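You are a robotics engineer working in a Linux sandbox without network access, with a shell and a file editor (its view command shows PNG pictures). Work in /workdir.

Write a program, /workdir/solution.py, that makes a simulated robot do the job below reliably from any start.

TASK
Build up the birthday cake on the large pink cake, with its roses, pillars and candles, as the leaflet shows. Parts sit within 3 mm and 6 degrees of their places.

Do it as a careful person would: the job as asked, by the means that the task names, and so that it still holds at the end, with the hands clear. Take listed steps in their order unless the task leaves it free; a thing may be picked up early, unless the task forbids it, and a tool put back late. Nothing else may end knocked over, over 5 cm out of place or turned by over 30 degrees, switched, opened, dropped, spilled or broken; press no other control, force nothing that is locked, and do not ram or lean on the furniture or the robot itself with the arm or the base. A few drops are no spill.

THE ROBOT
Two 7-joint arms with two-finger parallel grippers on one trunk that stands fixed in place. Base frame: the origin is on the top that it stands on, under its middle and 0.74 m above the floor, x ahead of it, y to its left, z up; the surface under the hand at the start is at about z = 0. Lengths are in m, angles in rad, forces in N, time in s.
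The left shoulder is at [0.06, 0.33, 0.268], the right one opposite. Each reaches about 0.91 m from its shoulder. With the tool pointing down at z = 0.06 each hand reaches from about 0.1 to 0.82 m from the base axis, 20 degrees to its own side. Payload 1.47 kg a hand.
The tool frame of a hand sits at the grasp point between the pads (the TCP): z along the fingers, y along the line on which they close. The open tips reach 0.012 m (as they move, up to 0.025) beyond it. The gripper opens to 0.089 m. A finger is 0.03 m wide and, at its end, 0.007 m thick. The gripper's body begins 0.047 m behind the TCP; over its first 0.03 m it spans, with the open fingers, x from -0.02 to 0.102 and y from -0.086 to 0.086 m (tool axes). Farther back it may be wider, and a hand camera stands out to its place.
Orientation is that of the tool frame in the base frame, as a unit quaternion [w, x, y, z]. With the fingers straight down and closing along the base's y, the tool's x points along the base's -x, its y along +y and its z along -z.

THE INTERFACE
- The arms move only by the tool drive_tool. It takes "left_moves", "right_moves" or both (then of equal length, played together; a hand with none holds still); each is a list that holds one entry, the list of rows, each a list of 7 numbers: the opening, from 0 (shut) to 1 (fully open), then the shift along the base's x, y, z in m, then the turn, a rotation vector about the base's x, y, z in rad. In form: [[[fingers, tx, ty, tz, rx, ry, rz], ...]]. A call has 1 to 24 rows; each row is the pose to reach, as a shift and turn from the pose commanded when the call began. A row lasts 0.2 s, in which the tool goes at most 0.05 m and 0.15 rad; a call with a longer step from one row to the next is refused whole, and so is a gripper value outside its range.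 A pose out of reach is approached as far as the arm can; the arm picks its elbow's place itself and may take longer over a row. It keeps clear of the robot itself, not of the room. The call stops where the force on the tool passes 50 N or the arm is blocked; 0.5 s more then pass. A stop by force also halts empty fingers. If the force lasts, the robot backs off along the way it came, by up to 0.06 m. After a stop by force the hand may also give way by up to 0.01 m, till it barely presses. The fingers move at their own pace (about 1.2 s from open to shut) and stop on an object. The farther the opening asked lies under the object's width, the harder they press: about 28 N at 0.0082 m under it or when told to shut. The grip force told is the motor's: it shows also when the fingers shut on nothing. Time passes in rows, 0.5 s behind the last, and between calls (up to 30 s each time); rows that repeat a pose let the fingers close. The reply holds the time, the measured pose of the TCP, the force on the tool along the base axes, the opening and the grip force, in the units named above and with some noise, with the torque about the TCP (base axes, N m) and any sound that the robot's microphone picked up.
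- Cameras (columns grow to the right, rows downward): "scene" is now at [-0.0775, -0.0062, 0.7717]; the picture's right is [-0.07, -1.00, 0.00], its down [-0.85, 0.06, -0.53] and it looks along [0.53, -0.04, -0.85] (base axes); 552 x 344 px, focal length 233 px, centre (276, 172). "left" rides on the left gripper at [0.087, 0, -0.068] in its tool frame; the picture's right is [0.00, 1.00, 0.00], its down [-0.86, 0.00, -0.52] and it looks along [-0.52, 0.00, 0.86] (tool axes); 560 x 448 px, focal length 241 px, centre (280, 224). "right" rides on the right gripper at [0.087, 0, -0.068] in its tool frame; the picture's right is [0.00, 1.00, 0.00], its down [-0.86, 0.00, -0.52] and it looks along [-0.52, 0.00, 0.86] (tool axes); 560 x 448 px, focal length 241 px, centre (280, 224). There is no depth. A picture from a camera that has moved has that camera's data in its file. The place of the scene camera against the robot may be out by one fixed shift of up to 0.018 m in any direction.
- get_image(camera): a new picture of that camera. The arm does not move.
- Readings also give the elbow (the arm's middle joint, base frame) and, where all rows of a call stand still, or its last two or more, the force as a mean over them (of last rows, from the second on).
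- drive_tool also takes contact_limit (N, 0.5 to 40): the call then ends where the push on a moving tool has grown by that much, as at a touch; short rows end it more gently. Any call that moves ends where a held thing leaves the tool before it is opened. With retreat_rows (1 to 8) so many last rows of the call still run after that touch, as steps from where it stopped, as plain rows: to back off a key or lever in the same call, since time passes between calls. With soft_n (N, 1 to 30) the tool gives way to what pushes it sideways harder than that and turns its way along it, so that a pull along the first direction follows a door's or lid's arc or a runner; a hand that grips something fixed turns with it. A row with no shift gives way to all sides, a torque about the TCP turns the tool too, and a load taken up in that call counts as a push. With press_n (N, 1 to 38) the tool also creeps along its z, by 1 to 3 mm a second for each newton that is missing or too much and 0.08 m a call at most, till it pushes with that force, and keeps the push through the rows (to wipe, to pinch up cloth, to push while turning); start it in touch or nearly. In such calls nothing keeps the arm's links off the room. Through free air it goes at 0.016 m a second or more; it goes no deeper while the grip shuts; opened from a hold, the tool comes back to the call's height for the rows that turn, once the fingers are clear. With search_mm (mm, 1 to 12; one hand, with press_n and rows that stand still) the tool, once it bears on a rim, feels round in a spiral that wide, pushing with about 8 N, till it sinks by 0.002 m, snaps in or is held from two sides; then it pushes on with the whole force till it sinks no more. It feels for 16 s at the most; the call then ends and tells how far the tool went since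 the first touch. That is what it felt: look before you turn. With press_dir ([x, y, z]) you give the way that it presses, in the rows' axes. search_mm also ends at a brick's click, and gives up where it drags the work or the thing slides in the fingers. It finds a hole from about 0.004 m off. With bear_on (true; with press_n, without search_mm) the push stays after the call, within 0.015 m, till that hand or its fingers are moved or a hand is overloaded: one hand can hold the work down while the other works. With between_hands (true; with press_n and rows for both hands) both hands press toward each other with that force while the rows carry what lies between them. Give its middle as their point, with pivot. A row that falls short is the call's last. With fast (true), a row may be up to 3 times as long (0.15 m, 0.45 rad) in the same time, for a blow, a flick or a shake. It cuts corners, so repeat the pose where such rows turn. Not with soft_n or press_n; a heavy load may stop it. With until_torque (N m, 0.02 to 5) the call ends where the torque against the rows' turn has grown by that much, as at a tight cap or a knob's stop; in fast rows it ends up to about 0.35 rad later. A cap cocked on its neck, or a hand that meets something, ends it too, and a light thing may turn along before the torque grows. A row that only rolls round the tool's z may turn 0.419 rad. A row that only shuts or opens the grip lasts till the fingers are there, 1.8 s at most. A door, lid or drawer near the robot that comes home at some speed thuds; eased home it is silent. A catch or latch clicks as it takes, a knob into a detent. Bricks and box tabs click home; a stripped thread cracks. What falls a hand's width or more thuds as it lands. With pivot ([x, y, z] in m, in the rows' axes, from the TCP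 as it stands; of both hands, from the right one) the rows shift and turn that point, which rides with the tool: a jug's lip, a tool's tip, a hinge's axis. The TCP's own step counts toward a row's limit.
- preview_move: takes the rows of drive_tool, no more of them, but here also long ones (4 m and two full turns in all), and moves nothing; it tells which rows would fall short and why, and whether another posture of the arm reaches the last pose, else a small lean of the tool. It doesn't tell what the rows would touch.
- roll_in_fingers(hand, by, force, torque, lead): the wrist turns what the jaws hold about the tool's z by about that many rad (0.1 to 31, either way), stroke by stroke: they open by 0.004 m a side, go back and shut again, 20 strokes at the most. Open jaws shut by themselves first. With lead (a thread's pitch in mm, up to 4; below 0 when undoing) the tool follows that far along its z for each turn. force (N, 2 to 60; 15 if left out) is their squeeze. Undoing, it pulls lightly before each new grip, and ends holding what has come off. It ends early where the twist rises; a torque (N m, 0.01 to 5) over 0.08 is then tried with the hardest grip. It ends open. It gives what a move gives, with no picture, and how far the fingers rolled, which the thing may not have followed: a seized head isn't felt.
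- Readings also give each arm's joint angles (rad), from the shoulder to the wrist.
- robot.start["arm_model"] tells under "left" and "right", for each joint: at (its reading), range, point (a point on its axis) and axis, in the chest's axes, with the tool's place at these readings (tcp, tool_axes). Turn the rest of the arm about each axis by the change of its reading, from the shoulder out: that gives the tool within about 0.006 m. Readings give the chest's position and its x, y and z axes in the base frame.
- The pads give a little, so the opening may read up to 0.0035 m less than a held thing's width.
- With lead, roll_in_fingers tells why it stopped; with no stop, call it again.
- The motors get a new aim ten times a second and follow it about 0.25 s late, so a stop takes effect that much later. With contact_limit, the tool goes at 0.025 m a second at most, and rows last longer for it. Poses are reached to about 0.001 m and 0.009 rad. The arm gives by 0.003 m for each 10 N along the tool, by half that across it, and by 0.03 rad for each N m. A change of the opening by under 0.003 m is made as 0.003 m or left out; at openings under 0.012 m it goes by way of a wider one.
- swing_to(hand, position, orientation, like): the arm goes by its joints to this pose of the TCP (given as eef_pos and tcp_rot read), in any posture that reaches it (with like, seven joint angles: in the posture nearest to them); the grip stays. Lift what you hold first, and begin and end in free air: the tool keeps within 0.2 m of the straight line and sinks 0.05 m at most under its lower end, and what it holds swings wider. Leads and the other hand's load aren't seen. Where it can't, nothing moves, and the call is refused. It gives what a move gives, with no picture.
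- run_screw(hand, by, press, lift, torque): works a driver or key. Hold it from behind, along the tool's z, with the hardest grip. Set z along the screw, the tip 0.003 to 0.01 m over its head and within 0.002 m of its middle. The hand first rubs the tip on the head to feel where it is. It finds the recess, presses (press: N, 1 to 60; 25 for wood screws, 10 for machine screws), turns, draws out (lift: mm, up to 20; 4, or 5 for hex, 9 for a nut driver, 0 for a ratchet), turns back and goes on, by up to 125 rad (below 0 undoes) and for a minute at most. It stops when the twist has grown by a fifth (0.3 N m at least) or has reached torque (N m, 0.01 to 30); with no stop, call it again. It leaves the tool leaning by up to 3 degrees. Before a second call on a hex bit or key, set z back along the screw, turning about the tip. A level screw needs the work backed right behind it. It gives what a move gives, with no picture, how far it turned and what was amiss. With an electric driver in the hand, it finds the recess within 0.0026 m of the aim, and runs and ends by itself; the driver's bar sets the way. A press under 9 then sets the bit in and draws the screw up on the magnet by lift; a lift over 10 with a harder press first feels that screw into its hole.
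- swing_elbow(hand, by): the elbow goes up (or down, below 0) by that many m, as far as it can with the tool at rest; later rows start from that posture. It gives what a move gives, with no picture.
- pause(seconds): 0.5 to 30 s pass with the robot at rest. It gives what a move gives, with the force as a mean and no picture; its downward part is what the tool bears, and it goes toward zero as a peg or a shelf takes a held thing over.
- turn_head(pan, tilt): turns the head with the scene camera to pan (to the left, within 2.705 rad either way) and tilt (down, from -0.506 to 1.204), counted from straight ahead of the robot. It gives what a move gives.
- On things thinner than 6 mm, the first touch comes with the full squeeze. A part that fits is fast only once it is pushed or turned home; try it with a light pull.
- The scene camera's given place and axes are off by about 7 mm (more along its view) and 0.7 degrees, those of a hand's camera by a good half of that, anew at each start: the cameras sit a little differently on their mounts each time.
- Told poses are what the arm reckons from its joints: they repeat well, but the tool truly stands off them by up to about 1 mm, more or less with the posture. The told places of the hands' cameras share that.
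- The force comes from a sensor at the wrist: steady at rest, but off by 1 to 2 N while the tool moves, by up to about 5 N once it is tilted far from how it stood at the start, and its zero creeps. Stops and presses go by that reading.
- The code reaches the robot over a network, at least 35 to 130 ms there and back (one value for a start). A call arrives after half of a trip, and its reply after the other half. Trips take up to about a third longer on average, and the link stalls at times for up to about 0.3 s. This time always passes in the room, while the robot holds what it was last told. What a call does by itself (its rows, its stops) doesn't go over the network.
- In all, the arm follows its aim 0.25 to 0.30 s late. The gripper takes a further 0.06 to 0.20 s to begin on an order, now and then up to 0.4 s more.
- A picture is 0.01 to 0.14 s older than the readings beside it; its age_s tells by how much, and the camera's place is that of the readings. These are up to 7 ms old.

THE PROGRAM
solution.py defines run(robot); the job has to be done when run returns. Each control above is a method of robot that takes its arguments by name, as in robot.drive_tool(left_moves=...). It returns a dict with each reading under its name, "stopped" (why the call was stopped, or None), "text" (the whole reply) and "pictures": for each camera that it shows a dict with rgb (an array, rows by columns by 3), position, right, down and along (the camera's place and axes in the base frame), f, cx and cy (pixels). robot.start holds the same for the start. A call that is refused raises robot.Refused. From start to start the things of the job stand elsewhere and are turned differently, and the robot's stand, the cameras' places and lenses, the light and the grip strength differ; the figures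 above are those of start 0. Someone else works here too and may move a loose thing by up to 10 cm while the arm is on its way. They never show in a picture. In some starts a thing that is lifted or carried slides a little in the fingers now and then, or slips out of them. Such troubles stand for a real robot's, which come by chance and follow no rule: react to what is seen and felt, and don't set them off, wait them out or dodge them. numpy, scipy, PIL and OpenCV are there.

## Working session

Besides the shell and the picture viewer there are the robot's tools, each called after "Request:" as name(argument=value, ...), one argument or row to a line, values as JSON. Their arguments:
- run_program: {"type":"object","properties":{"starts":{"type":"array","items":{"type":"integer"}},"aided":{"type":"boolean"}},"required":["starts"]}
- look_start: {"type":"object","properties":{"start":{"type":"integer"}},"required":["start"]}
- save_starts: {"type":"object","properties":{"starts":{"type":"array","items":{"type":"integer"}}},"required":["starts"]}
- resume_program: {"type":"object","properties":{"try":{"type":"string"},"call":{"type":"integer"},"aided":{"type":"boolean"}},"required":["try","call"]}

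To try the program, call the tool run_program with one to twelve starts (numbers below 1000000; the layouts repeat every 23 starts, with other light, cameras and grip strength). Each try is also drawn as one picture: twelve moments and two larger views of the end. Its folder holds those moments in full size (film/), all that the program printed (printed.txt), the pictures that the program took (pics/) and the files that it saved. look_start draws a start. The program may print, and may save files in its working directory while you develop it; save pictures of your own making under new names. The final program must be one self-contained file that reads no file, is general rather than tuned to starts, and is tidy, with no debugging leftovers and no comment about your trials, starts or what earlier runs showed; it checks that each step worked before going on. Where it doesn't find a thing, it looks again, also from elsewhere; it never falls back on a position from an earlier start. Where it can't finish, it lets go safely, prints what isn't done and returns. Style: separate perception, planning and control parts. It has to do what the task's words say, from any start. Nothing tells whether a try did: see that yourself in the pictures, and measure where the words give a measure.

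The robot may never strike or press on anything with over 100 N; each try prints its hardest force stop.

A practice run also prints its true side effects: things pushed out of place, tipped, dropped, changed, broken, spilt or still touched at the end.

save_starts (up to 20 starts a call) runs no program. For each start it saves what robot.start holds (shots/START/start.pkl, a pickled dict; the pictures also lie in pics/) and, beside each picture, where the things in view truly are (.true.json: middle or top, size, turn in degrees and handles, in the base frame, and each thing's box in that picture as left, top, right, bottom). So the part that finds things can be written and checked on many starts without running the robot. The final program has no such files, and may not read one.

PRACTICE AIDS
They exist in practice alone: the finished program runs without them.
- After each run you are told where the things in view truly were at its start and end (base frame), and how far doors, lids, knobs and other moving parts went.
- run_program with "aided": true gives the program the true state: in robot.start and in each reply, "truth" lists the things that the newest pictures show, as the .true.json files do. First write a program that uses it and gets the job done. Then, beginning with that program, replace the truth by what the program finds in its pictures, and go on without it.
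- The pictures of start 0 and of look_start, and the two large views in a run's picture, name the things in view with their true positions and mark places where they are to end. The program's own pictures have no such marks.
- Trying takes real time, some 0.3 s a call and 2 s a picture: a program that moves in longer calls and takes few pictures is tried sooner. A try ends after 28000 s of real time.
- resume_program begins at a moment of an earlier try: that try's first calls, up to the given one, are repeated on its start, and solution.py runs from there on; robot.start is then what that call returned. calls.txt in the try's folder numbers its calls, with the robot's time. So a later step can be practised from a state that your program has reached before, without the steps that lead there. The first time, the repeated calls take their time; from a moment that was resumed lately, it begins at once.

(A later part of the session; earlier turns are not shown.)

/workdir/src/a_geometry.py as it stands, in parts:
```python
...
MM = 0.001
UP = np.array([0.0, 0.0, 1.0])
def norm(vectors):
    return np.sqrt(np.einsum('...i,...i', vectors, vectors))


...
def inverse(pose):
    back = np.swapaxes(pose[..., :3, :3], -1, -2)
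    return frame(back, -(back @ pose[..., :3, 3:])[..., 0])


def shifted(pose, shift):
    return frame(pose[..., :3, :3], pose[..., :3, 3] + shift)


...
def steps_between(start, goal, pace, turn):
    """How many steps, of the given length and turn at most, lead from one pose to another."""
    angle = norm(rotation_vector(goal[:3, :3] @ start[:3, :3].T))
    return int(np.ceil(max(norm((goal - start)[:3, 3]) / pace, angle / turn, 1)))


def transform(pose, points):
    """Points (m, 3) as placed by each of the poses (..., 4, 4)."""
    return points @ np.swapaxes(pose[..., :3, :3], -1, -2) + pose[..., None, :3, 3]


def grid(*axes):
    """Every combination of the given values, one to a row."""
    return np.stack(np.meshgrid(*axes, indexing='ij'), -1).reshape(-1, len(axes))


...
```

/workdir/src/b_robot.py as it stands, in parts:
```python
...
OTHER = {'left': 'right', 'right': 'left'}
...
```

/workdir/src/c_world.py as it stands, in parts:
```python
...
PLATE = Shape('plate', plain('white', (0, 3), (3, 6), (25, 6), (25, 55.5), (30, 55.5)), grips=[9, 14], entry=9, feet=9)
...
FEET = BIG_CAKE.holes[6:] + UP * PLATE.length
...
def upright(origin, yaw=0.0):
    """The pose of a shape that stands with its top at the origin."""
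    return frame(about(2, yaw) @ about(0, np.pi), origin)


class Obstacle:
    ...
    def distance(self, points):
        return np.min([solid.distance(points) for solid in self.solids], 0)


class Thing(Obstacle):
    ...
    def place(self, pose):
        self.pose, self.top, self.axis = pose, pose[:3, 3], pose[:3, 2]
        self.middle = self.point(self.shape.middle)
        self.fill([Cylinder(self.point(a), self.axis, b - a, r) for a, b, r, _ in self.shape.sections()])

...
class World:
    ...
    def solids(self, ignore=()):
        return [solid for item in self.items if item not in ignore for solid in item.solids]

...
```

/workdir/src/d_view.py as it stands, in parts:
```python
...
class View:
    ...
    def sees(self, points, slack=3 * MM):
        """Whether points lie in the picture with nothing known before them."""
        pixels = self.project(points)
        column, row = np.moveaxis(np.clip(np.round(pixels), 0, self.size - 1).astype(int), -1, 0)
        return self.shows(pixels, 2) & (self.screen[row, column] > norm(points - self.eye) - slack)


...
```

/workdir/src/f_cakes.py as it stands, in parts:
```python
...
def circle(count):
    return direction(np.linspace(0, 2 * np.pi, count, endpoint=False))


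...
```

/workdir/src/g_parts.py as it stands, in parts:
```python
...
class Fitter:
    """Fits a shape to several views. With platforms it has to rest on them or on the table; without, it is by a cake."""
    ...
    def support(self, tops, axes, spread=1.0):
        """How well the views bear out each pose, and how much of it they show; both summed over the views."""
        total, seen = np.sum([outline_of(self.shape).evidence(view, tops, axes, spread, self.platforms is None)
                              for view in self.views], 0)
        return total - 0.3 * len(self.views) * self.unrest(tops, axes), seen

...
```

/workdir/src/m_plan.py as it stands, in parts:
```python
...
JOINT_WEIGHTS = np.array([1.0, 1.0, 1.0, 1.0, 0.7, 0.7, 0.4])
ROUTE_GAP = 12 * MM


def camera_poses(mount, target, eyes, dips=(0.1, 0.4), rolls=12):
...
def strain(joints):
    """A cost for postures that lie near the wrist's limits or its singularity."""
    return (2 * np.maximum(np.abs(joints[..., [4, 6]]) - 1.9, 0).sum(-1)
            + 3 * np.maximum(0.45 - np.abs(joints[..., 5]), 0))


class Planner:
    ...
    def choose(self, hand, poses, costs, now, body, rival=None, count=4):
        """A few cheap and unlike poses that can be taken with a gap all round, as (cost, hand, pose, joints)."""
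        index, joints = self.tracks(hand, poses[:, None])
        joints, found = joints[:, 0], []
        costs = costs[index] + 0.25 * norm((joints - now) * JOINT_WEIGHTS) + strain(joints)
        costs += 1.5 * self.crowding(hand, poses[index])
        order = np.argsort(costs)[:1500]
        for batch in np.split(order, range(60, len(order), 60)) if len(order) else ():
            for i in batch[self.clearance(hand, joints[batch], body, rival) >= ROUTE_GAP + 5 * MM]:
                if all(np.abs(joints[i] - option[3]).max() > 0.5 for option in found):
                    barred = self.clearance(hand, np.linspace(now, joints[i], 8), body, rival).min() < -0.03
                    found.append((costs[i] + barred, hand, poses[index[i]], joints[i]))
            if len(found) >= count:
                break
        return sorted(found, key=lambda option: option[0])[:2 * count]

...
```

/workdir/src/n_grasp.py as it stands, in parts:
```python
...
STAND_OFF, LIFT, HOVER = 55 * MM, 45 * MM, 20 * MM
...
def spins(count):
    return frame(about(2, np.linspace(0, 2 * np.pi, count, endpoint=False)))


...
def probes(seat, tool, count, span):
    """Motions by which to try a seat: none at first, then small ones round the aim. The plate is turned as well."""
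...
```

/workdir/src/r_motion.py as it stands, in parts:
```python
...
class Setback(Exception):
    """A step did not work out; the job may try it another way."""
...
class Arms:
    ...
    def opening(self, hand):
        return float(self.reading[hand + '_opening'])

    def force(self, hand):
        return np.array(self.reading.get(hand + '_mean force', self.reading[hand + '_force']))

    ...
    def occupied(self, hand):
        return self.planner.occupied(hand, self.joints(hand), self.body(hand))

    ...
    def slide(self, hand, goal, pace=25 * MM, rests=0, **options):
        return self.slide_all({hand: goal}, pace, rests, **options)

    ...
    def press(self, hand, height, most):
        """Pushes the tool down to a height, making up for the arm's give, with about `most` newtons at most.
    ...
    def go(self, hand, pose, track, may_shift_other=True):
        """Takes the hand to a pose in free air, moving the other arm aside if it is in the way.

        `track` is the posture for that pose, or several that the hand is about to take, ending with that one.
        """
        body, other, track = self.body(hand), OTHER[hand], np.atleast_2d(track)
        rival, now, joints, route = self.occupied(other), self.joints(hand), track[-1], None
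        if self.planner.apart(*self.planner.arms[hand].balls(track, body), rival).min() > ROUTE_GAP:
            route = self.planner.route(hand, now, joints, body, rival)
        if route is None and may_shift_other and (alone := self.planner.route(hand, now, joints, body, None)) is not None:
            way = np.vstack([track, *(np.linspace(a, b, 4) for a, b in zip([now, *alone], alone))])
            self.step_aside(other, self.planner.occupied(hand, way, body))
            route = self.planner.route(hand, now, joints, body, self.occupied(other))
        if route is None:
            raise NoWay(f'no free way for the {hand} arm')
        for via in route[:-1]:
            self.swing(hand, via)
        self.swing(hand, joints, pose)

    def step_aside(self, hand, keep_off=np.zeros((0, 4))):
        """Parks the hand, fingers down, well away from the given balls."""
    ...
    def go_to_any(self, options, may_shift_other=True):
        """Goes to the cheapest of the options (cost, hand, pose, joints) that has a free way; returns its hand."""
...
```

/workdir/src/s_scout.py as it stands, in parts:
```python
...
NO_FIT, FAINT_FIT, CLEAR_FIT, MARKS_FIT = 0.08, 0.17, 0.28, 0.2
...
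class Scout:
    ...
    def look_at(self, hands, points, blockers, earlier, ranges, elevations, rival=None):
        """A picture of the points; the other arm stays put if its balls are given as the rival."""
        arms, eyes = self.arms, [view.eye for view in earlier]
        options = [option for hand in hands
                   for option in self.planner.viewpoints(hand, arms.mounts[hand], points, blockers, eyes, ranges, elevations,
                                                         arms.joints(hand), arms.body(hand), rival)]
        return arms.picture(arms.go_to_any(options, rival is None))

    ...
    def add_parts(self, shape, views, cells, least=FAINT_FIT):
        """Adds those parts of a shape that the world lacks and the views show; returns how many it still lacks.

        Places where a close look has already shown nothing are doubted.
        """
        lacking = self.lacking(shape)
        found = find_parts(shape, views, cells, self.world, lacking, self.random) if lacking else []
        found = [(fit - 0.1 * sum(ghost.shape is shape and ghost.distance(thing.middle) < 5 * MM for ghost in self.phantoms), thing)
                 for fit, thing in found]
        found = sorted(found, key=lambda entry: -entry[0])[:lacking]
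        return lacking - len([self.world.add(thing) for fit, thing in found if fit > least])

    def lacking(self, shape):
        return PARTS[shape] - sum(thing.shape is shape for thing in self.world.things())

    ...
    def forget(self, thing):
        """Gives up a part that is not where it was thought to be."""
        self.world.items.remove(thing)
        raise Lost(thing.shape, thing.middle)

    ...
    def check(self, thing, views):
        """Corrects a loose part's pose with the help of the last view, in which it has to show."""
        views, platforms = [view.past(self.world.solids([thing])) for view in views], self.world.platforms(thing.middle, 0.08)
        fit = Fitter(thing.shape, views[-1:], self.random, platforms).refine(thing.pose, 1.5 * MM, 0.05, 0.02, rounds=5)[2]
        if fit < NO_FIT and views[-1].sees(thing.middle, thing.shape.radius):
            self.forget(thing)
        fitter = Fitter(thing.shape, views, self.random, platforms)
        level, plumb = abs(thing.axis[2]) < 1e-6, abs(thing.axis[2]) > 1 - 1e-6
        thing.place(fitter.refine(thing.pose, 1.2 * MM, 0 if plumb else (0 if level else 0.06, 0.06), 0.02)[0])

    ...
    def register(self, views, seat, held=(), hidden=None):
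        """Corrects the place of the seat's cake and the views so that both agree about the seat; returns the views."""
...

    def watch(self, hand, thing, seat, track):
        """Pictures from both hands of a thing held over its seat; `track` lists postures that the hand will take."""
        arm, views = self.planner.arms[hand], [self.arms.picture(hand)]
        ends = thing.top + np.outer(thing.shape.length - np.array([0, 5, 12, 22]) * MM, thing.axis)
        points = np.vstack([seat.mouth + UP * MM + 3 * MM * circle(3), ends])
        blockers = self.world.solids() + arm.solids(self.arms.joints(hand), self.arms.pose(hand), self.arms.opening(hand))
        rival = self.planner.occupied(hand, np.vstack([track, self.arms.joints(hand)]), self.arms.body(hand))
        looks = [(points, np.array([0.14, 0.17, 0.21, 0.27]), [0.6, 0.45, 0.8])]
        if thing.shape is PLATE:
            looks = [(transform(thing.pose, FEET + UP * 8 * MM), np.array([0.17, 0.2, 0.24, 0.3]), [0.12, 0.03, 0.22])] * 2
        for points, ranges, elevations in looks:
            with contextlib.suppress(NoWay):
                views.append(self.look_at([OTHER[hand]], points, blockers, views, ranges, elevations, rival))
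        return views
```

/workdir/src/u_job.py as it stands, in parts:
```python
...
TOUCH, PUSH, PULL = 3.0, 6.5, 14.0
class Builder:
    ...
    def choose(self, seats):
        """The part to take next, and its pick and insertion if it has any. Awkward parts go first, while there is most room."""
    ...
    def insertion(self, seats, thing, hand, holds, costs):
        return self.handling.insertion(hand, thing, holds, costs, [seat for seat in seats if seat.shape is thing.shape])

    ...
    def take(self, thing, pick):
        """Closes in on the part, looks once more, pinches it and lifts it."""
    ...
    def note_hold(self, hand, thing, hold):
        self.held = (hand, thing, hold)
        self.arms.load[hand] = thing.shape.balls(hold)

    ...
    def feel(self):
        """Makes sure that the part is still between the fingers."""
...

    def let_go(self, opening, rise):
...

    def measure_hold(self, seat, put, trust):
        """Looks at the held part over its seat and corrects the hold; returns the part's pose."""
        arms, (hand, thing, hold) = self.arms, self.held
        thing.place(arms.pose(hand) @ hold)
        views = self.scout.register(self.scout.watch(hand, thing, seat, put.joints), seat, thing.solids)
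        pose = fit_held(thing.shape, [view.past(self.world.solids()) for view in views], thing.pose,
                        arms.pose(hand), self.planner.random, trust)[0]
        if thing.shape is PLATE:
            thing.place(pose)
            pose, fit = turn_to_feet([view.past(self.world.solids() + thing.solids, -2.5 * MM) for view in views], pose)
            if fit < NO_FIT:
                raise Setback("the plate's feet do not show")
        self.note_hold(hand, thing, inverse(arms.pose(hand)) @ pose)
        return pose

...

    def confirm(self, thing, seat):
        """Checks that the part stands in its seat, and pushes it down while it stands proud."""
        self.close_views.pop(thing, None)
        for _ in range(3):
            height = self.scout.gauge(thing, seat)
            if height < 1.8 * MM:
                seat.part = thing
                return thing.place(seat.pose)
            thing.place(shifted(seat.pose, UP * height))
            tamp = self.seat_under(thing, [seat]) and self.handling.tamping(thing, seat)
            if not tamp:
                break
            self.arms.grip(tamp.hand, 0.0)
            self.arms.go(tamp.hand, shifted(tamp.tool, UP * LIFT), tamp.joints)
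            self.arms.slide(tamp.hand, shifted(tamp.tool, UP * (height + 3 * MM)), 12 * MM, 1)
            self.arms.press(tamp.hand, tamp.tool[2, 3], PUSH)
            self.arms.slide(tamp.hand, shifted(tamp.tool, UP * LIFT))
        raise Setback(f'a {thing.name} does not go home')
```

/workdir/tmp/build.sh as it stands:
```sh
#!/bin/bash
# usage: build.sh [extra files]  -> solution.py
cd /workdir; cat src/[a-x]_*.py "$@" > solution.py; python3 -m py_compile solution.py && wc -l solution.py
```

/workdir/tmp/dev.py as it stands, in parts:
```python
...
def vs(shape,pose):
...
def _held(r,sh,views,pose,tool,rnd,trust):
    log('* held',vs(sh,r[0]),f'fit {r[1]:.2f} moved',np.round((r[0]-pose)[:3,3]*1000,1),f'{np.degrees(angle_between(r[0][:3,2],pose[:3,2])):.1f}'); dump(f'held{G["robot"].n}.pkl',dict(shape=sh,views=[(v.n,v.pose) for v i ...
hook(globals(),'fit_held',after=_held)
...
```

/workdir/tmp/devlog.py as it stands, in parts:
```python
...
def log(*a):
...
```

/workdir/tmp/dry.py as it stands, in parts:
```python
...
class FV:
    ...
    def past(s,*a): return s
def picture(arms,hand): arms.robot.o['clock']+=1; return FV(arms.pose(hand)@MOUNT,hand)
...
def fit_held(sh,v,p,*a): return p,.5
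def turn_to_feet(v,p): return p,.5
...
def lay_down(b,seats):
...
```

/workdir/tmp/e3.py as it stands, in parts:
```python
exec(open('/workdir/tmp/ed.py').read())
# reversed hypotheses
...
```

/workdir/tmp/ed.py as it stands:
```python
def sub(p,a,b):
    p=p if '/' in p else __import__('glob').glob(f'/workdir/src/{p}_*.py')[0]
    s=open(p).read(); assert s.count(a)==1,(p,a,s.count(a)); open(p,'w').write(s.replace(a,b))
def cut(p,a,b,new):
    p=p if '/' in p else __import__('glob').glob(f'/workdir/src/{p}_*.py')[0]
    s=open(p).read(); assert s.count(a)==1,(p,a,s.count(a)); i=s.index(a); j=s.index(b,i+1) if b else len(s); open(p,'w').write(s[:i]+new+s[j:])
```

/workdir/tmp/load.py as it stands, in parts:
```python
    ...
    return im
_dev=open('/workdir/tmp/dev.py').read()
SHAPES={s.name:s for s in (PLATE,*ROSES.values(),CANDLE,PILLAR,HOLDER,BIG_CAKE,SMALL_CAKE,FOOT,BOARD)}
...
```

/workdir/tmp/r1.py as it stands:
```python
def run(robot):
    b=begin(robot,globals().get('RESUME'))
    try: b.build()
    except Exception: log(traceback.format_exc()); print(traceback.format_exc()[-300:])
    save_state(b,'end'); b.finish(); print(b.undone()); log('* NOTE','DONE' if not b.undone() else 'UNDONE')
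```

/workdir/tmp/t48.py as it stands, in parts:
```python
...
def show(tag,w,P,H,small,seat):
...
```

```bash
cd /workdir; cat > tmp/e4.py <<'E'
exec(open('/workdir/tmp/ed.py').read())
sub('m','''ROUTE_GAP = 12 * MM
''','''ROUTE_GAP = 12 * MM
BENT_BACK = -0.9
''')
sub('m','''            + 3 * np.maximum(0.45 - np.abs(joints[..., 5]), 0))''','''            + 3 * np.maximum(0.45 - np.abs(joints[..., 5]), 0) + 2 * np.maximum(BENT_BACK - joints[..., 5], 0))''')
sub('m','''        joints, found = joints[:, 0], []
''','''        easy = joints[:, 0, 5] > BENT_BACK
        index, joints, found = index[easy], joints[easy, 0], []
''')
sub('r','''        `track` is the posture for that pose, or several that the hand is about to take, ending with that one.
        """
        body, other, track = self.body(hand), OTHER[hand], np.atleast_2d(track)
        rival, now, joints, route = self.occupied(other), self.joints(hand), track[-1], None
''','''        `track` is the posture for that pose, or several that the hand is about to take, ending with that one.
        A wrist that is bent back gets a wide berth: short of room, the robot would swing its elbow out instead.
        """
        body, other, track = self.body(hand), OTHER[hand], np.atleast_2d(track)
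        berth = np.array([0, 0, 0, 0.08 * (track[-1, 5] < BENT_BACK)])
        rival, now, joints, route = self.occupied(other) + berth, self.joints(hand), track[-1], None
''')
sub('r','self.step_aside(other, self.planner.occupied(hand, way, body))','self.step_aside(other, self.planner.occupied(hand, way, body) + berth)')
# scout
cut('s','    def watch(self','','''    def watch(self, hand, thing, seat, track, sides):
        """Pictures of a thing held over its seat: one from its hand, and some from the other.

        `track` lists the postures that the hand is about to take.
        """
        ends = thing.top + np.outer(thing.shape.length - np.array([0, 5, 12, 22]) * MM, thing.axis)
        points = np.vstack([seat.mouth + UP * MM + 3 * MM * circle(3), ends])
        if thing.shape is PLATE:
            points = transform(thing.pose, FEET * [1.3, 1.3, 0.8])
        ranges = np.array([0.14, 0.17, 0.21, 0.27]) + (0.04 if thing.shape is PLATE else 0)
        return self.look_across(hand, points, [self.arms.picture(hand)], ranges, [0.6, 0.45, 0.8], track, sides)

    def look_across(self, hand, points, views, ranges, elevations, track, sides):
        """Adds to the views some from the other hand, as far as it finds room beside this one."""
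        arms, views = self.arms, list(views)
        blockers = self.world.solids() + self.planner.arms[hand].solids(arms.joints(hand), arms.pose(hand), arms.opening(hand))
        rival = self.planner.occupied(hand, np.vstack([*track, arms.joints(hand)]), arms.body(hand))
        for _ in range(sides):
            with contextlib.suppress(NoWay):
                views.append(self.look_at([OTHER[hand]], points, blockers, views, ranges, elevations, rival))
        return views

    def find_feet(self, hand, hold):
        """Holds the plate up, where the other hand can see its feet from the side; returns the hold turned to match them."""
        arms, outward = self.arms, np.sign(self.planner.arms[hand].shoulder[1]) * np.array([1, 1, 1]) ** [0, 1, 0]
        for middle in np.array([[0.48, 0.08, 0.31], [0.52, 0.0, 0.36], [0.45, 0.16, 0.4]]) * outward:
            offsets = grid(*[[-0.04, 0, 0.04]] * 2, [0, 0.04])
            tools = upright(middle + offsets)[:, None] @ spins(12) @ inverse(hold)
            costs = 10 * norm(offsets)[:, None] - tools[..., 1, 0] * outward[1]
            arms.go_to_any(self.planner.choose(hand, tools.reshape(-1, 4, 4), costs.ravel(), arms.joints(hand), arms.body(hand)))
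            plate = arms.pose(hand) @ hold
            views = self.look_across(hand, transform(plate, FEET + UP * 4 * MM), [], [0.18, 0.21, 0.25], [-0.03, -0.1], [], 2)
            if views:
                pose, fit = turn_to_feet([view.past() for view in views], plate)
                if fit > FAINT_FIT:
                    return hold @ inverse(plate) @ pose
        raise Setback("the plate's feet do not show")
''')
sub('s',"np.sign(self.planner.arms[hand].shoulder[1]) * np.array([1, 1, 1]) ** [0, 1, 0]","np.array([1, np.sign(self.planner.arms[hand].shoulder[1]), 1])")
sub('s','''        if fit < NO_FIT and views[-1].sees(thing.middle, thing.shape.radius):
            self.forget(thing)
''','''        if fit < NO_FIT and views[-1].sees(thing.middle, thing.shape.radius) and not self.doubts(thing):
            self.phantoms.append(thing)
            self.forget(thing)
''')
sub('s','''"""Corrects a loose part's pose with the help of the last view, in which it has to show."""''',
'''"""Corrects a loose part's pose with the help of the last view. It has to show there, unless it has been found anew."""''')
sub('s','''        found = [(fit - 0.1 * sum(ghost.shape is shape and ghost.distance(thing.middle) < 5 * MM for ghost in self.phantoms), thing)
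                 for fit, thing in found]
        found = sorted(found, key=lambda entry: -entry[0])[:lacking]
''','''        found = sorted(((fit - 0.1 * self.doubts(thing), thing) for fit, thing in found), key=lambda entry: -entry[0])[:lacking]
''')
sub('s','''    def lacking(self''','''    def doubts(self, thing):
        """How often a close look has shown no such part in that place."""
        return sum(phantom.shape is thing.shape and phantom.distance(thing.middle) < 5 * MM for phantom in self.phantoms)

    def lacking(self''')
cut('u','    def measure_hold','    def confirm','''    def measure_hold(self, seat, put, trust, sides):
        """Looks at the held part over its seat and corrects the hold; returns the part's pose."""
        arms, (hand, thing, hold) = self.arms, self.held
        thing.place(arms.pose(hand) @ hold)
        views = self.scout.register(self.scout.watch(hand, thing, seat, put.joints, sides), seat, thing.solids)
        pose = fit_held(thing.shape, [view.past(self.world.solids()) for view in views], thing.pose,
                        arms.pose(hand), self.planner.random, trust)
        self.note_hold(hand, thing, inverse(arms.pose(hand)) @ pose)
        return pose

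    def align(self, seat, put, trust, sides):
        """Hovers over the seat till it is known how the part lies in the hand; returns the move that fits that, or None."""
        arms, (hand, thing, _), entry = self.arms, self.held, seat.shape.entry
        for _ in range(4):
            hover = shifted(put.tool, UP * (entry + HOVER - (put.tool @ put.hold - seat.pose)[2, 3]))
            if norm((arms.pose(hand) - hover)[:3, 3]) > 0.03 or np.abs(arms.joints(hand) - put.joints[1]).max() > 0.45:
                arms.go(hand, shifted(put.tool, UP * (entry + LIFT)), put.joints)
            arms.slide(hand, hover, 12 * MM, 1)
            self.feel()
            pose = self.measure_hold(seat, put, trust, sides)
            put = self.handling.insertion(hand, thing, self.held[2][None], np.zeros(1), [seat], pose)
            if put is None or (steps_between(arms.pose(hand), put.tool, 1, 0.09) == 1 and norm((pose - seat.pose)[:2, 3]) < 5 * MM):
                break
        return put

    def feel_in(self, seat, put, count, span):
        """Lowers the held part into the seat's mouth, trying beside the aim if it bears on the rim; tells whether it went in.

        Once its tapered tip is past the rim, it gets a firmer push.
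        """
        arms, hand, entry = self.arms, put.hand, seat.shape.entry
        mouth = shifted(put.tool, UP * (entry - (put.tool @ put.hold - seat.pose)[2, 3]))
        for probe in probes(seat, put.tool, count, span):
            arms.slide(hand, shifted(probe @ mouth, UP * 4 * MM), 6 * MM, 2)
            arms.slide(hand, shifted(probe @ mouth, UP * 3 * MM), 1 * MM, 2)
            idle = arms.force(hand)[2]
            for limit in (TOUCH, PUSH - 1.5):
                stopped = arms.slide(hand, shifted(probe @ mouth, -UP * min(0.6 * entry, 8 * MM)), 0.8 * MM, 2, contact_limit=limit)
                if not stopped and arms.force(hand)[2] - idle < limit / 2:
                    return True
                if (mouth - arms.pose(hand))[2, 3] < 3.5 * MM:
                    break
            arms.slide(hand, shifted(arms.pose(hand), UP * 8 * MM), 4 * MM)
        return False

    def insert(self, seat, put):
        """Brings the held part over its seat, feels it in and pushes it home."""
        hand, thing, hold = self.held
        if thing.shape is PLATE:
            self.note_hold(hand, thing, self.scout.find_feet(hand, hold))
            put = self.insertion([seat], thing, hand, self.held[2][None], np.zeros(1))
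        for trust, sides, count, span in ((0.11, 1, 2, 2 * MM), (0.02, 2, 6, 2 * MM), (0.02, 2, 8, 3.5 * MM)):
            put = put and self.align(seat, put, trust, sides)
            if put and self.feel_in(seat, put, count, span):
                self.arms.press(hand, put.tool[2, 3], PUSH)
                self.let_go(put.opening, seat.shape.entry + LIFT)
                return self.confirm(thing, seat)
        self.arms.slide(hand, shifted(self.arms.pose(hand), UP * LIFT))
        return self.lay_down([seat])

''')
sub('/workdir/tmp/dev.py',"""    log('* held',vs(sh,r[0]),f'fit""","""    r=(r,float(np.divide(*Fitter(sh,views,None).support(r[None,:3,3],r[None,:3,2]))[0]))
    log('* held',vs(sh,r[0]),f'fit""")
E
python3 tmp/e4.py; cat tmp/dry.py; cat tmp/fake.py | head -60; cat tmp/all.sh
```

```text
# dry run of the planning: kinematic robot, perception replaced by the world's own belief
exec(open('/workdir/tmp/load.py').read())
import traceback
SH={s.name:s for s in (PLATE,*ROSES.values(),CANDLE,PILLAR,HOLDER,BIG_CAKE,SMALL_CAKE)}
class Refused(Exception): pass
class Fake:
    Refused=Refused
    def __init__(s,st):
        s.start=st; s.o=dict(st); s.arms={h:Arm(st,h) for h in HANDS}; s.n=0
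    def set(s,h,q,T=None):
        if T is None: T=s.arms[h].forward(np.array([q]))[0][0]
        s.o=dict(s.o); s.o[h+'_joint angles']=list(q); s.o[h+'_eef_pos']=T[:3,3].tolist(); s.o[h+'_tcp_rot']=np.roll(Rotation.from_matrix(T[:3,:3]).as_quat(),1).tolist(); s.o['stopped']=None; s.n+=1
    def swing_to(s,hand,position,orientation,like):
        s.o['clock']+=1.05+1.05*np.abs(np.array(like)-s.o[hand+'_joint angles']).max(); s.set(hand,like,frame(Rotation.from_quat(np.roll(orientation,-1)).as_matrix(),position)); return s.o
    def drive_tool(s,**k):
        for h in HANDS:
            if h+'_moves' not in k: continue
            rows=np.array(k[h+'_moves'][0]); r=rows[-1]; now=s.b.arms.pose(h); T=frame(rotation(r[4:])@now[:3,:3],now[:3,3]+r[1:4])
            st=np.diff(np.vstack([0*r,rows]),axis=0); assert norm(st[:,1:4]).max()<=.05 and norm(st[:,4:]).max()<=.15 and len(rows)<=24,'rows'
            q,ok=s.arms[h].postures(T); i=norm(q-s.o[h+'_joint angles']).argmin()
            if not ok[i]: s.notes+=[] if 'ik?' in s.notes else ['ik?']
            s.set(h,q[i],T); s.o[h+'_opening']=r[0]*WIDEST if r[0]>0 else 0.02
        s.o['clock']+=1+.2*len(rows); return s.o
    def pause(s,seconds): s.o['clock']+=1.1; return s.o
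class FV:
    def __init__(s,pose,hand): s.pose=pose; s.eye=pose[:3,3]; s.hand=hand
    def past(s,*a): return s
def picture(arms,hand): arms.robot.o['clock']+=1; return FV(arms.pose(hand)@MOUNT,hand)
Arms.picture=picture
Scout.check=lambda s,t,v:None
Scout.register=lambda s,v,*a,**k:v
Scout.locate=Scout.find_spike=lambda *a:None
Bearer.weight=lambda s:0. if not s.holds else 3.
Arms.rest=lambda s:None
Fitter.refine=lambda s,pose,*a,**k:(pose,1,.5)
def height_over_seat(v,seat): return 0,.5
def fit_held(sh,v,p,*a): return p,.5
def turn_to_feet(v,p): return p,.5
_ins=Scout.inspect
def inspect(s,t): G['t']=t; return _ins(s,t)
Scout.inspect=inspect; G={}
def find_parts(*a): return [(.5,G['t'])]
def desc(m): return f'{m.hand[0]} {"E" if abs(m.hold[1,2])>.7 else "b"}{np.degrees(np.arctan2(m.hold[0,2],m.hold[2,2])):.0f} t{np.degrees(angle_between(m.tool[:3,2],-UP)):.0f} c{m.cost:.1f}'
_ld=Builder.lay_down
def lay_down(b,seats):
    t=b.held[1]; _ld(b,seats); t.place(frame(axes_along(t.axis*[1,1,0],UP),t.top*[1,1,0]+UP*(level_under(t.top,b.world.platforms(t.top,0)[:1])+t.shape.radius))); b.arms.robot.notes.append('LAY')
Builder.lay_down=lay_down
_dr=Builder.drag
def drag(b,t): b.arms.robot.notes.append('DRAG'); _dr(b,t)
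Builder.drag=drag
_pc=plan_cradle
def plan_cradle(*a):
    r=_pc(*a); G['b'].arms.robot.notes.append(str(r and [(round(m.cost,1),m.opening) for m in r.moves]).replace('np.float64','')); return r
_rt=Planner.route
def route(s,hand,a,b,body,rival):
    r=_rt(s,hand,a,b,body,rival)
    if r is None: G['b'].arms.robot.notes.append(f'noroute[{hand[0]} {np.round(a,1)}>{np.round(b,1)} ends{np.round(s.clearance(hand,np.array([a,b]),body,rival),3)}]')
    return r
if 'v' in sys.argv or 1: Planner.route=route
def setup(s):
    d=laid(s); r=Fake(d['start']); b=r.b=Builder(r); w=b.world; w.items[:]=[d['world'].items[1],d['world'].items[0]]+d['world'].items[2:]; w.floor=0
    for n,p in pickle.load(open(f'tmp/parts{s}.pkl','rb'))[2:21]: w.add(Thing(SH[n],p))
    sc=b.scout; sc.mat=d['mat']; sc.board=d['board']; sc.cake,sc.small=w.things()[:2]; sc.seats=seats_of(sc.cake,sc.small); r.notes=[]; G['b']=b; return b
def dry(s):
    b=setup(s); r=b.arms.robot; t0=time.time(); out=[]; sh=np.mean([a.shoulder for a in b.planner.arms.values()],0)
    for step in b.scout.seats:
        while free:=[x for x in step if not x.part]:
            r.notes=[]
            try:
                for _ in range(5):
                    if not any(x.part for x in free): b.advance(free)
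                if not any(x.part for x in free): raise Setback('loop')
            except Setback as e:
                r.notes.append(f'FAIL {e} @'+'>'.join(f.name for f in traceback.extract_tb(e.__traceback__)[2:]))
                if 'dbg' in sys.argv: return b,free
                if b.held: t=b.held[1]; h=b.held[0]; b.forget_hold(); b.world.add(t); r.o[h+'_opening']=.03
                else: t=b.scout.loose(free[0].shape)[-1]
                seat=min((x for x in free if x.shape is t.shape),key=lambda x:norm(x.mouth-t.top)); t.place(seat.pose); seat.part=t
            seat=[x for x in free if x.part][0]
            if r.notes: out.append(f'{seat.shape.name[:3]}{seat.hole}:'+','.join(r.notes))
    print(s,f'cpu {time.time()-t0:.0f}s t={r.o["clock"]:.0f} n={r.n}',' | '.join(out),flush=True)
if __name__=='__main__' and sys.argv[0].endswith('dry.py'):
    for s in map(int,sys.argv[1:]): dry(s)
# kinematic stand-in for the robot, for dry runs of the planner
import numpy as np, pickle, sys
from scipy.spatial.transform import Rotation
class Refused(Exception): pass
class Fake:
    Refused=Refused
    def __init__(s,st,ns):
        s.start=pickle.load(open(f'/workdir/shots/{st}/start.pkl','rb')); s.o=dict(s.start); s.ns=ns; s.st=st
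        s.arms={h:ns['Arm'](s.start,h) for h in ('left','right')}
        from geo import truth
        s.o['truth']=truth(st)
    def set(s,h,q,T=None):
        if T is None: T=s.arms[h].forward(np.array([q]))[0][0]
        s.o=dict(s.o); s.o[h+'_joint angles']=list(q); s.o[h+'_eef_pos']=np.round(T[:3,3],4).tolist(); s.o[h+'_tcp_rot']=np.roll(Rotation.from_matrix(T[:3,:3]).as_quat(),1).tolist()
    def swing_to(s,hand,position,orientation,like):
        s.o['clock']+=1.05+1.05*np.abs(np.array(like)-s.o[hand+'_joint angles']).max(); s.set(hand,like); return s.o
    def get_image(s,camera): return s.o
    def pause(s,seconds): return s.o
cd /workdir; export OMP_NUM_THREADS=1 OPENBLAS_NUM_THREADS=1; (python3 $1 0 1 2 3 4 6 > tmp/o1.txt 2>&1 & python3 $1 7 9 11 13 18 19 > tmp/o2.txt 2>&1; wait); cat tmp/o1.txt tmp/o2.txt
```

```bash
cd /workdir; sed -i 's/^def fit_held(sh,v,p,\*a): return p,.5/def fit_held(sh,v,p,*a): return p/; s/^def turn_to_feet(v,p): return p,.5/def turn_to_feet(v,p):\n    r=G["b"].arms.robot; r.notes.append(f"feet{len(v)} {np.round(p[:3,3],2)} el{[round(float(unit(x.eye-p[:3,3]+UP*.034)[2]),2) for x in v]} d{[round(float(norm(x.eye-p[:3,3])),2) for x in v]} q6 {r.o[v[0].hand+\x27_joint angles\x27][5]:.1f}"); return p@frame(about(2,.6)),.5/' tmp/dry.py; time bash tmp/all.sh tmp/dry.py | cut -c1-900
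```

```text
0 cpu 46s t=1009 n=454 plaNone:feet2 [ 0.48 -0.08  0.31] el[-0.03, -0.03] d[0.18, 0.18] q6 1.1 | smaNone:[((3.8), (0.055)), ((3.1), (0.08600000000000001))]
1 cpu 46s t=1039 n=465 red2:LAY | plaNone:feet2 [ 0.48 -0.08  0.31] el[-0.03, -0.03] d[0.18, 0.18] q6 1.1 | smaNone:[((3.6), (0.08600000000000001)), ((2.0), (0.08600000000000001))]
2 cpu 131s t=1051 n=480 red4:DRAG | pil7:LAY | pil8:LAY | plaNone:feet2 [0.48 0.08 0.31] el[-0.03, -0.03] d[0.18, 0.18] q6 0.8 | smaNone:[((1.6), (0.08600000000000001)), ((2.5), (0.07200000000000001))]
3 cpu 52s t=1001 n=453 plaNone:feet2 [ 0.48 -0.08  0.31] el[-0.03, -0.03] d[0.18, 0.18] q6 1.1 | smaNone:[((3.6), (0.055)), ((3.1), (0.07200000000000001))]
4 cpu 80s t=1108 n=505 yel5:ik?,LAY,LAY | pil8:LAY | plaNone:feet2 [0.48 0.08 0.31] el[-0.03, -0.03] d[0.18, 0.18] q6 1.0 | smaNone:[((1.6), (0.08600000000000001)), ((3.5), (0.07200000000000001))] | hol3:noroute[l [ 0.9  1.  -0.   1.  -0.9  2.6  2.3]>[-0.2  0.9 -0.   1.1 -0.3  1.6  1. ] ends[0.023 0.019]]
6 cpu 55s t=1075 n=496 red0:LAY,ik? | plaNone:feet2 [0.48 0.08 0.31] el[-0.03, -0.03] d[0.18, 0.18] q6 0.8 | smaNone:[((1.6), (0.08600000000000001)), ((3.1), (0.07200000000000001))] | hol0:LAY
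7 cpu 56s t=1078 n=488 plaNone:feet2 [ 0.48 -0.08  0.31] el[-0.03, -0.03] d[0.18, 0.18] q6 1.1 | smaNone:[((2.5), (0.08600000000000001)), ((3.1), (0.08600000000000001))] | hol3:LAY,LAY
9 cpu 49s t=1045 n=471 pil9:DRAG | plaNone:feet2 [ 0.48 -0.08  0.31] el[-0.03, -0.03] d[0.18, 0.18] q6 1.1 | smaNone:[((3.7), (0.055)), ((2.2), (0.08600000000000001))]
11 cpu 56s t=1005 n=457 pil7:LAY | plaNone:feet2 [0.48 0.08 0.31] el[-0.03, -0.03] d[0.18, 0.18] q6 0.8 | smaNone:[((1.6), (0.08600000000000001)), ((1.8), (0.07200000000000001))]
13 cpu 72s t=1110 n=504 yel3:LAY | yel5:LAY | pil7:LAY | plaNone:feet2 [ 0.48 -0.08  0.31] el[-0.03, -0.03] d[0.18, 0.18] q6 1.1 | smaNone:[((4.1), (0.08600000000000001)), ((2.7), (0.08600000000000001))]
18 cpu 108s t=1136 n=510 yel3:LAY | pil6:LAY | pil8:DRAG | plaNone:feet2 [ 0.48 -0.08  0.31] el[-0.03, -0.03] d[0.18, 0.18] q6 1.1 | smaNone:[((3.9), (0.055)), ((2.2), (0.08600000000000001))] | hol3:LAY
19 cpu 54s t=980 n=447 plaNone:feet2 [0.48 0.08 0.31] el[-0.03, -0.03] d[0.18, 0.18] q6 0.8 | smaNone:[((1.6), (0.08600000000000001)), ((4.5), (0.055))]
real	6m53.958s
user	12m34.671s
sys	0m42.853s
```

```bash
cd /workdir; bash tmp/build.sh tmp/devlog.py tmp/dev.py tmp/r1.py
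```

```text
2850 solution.py
```

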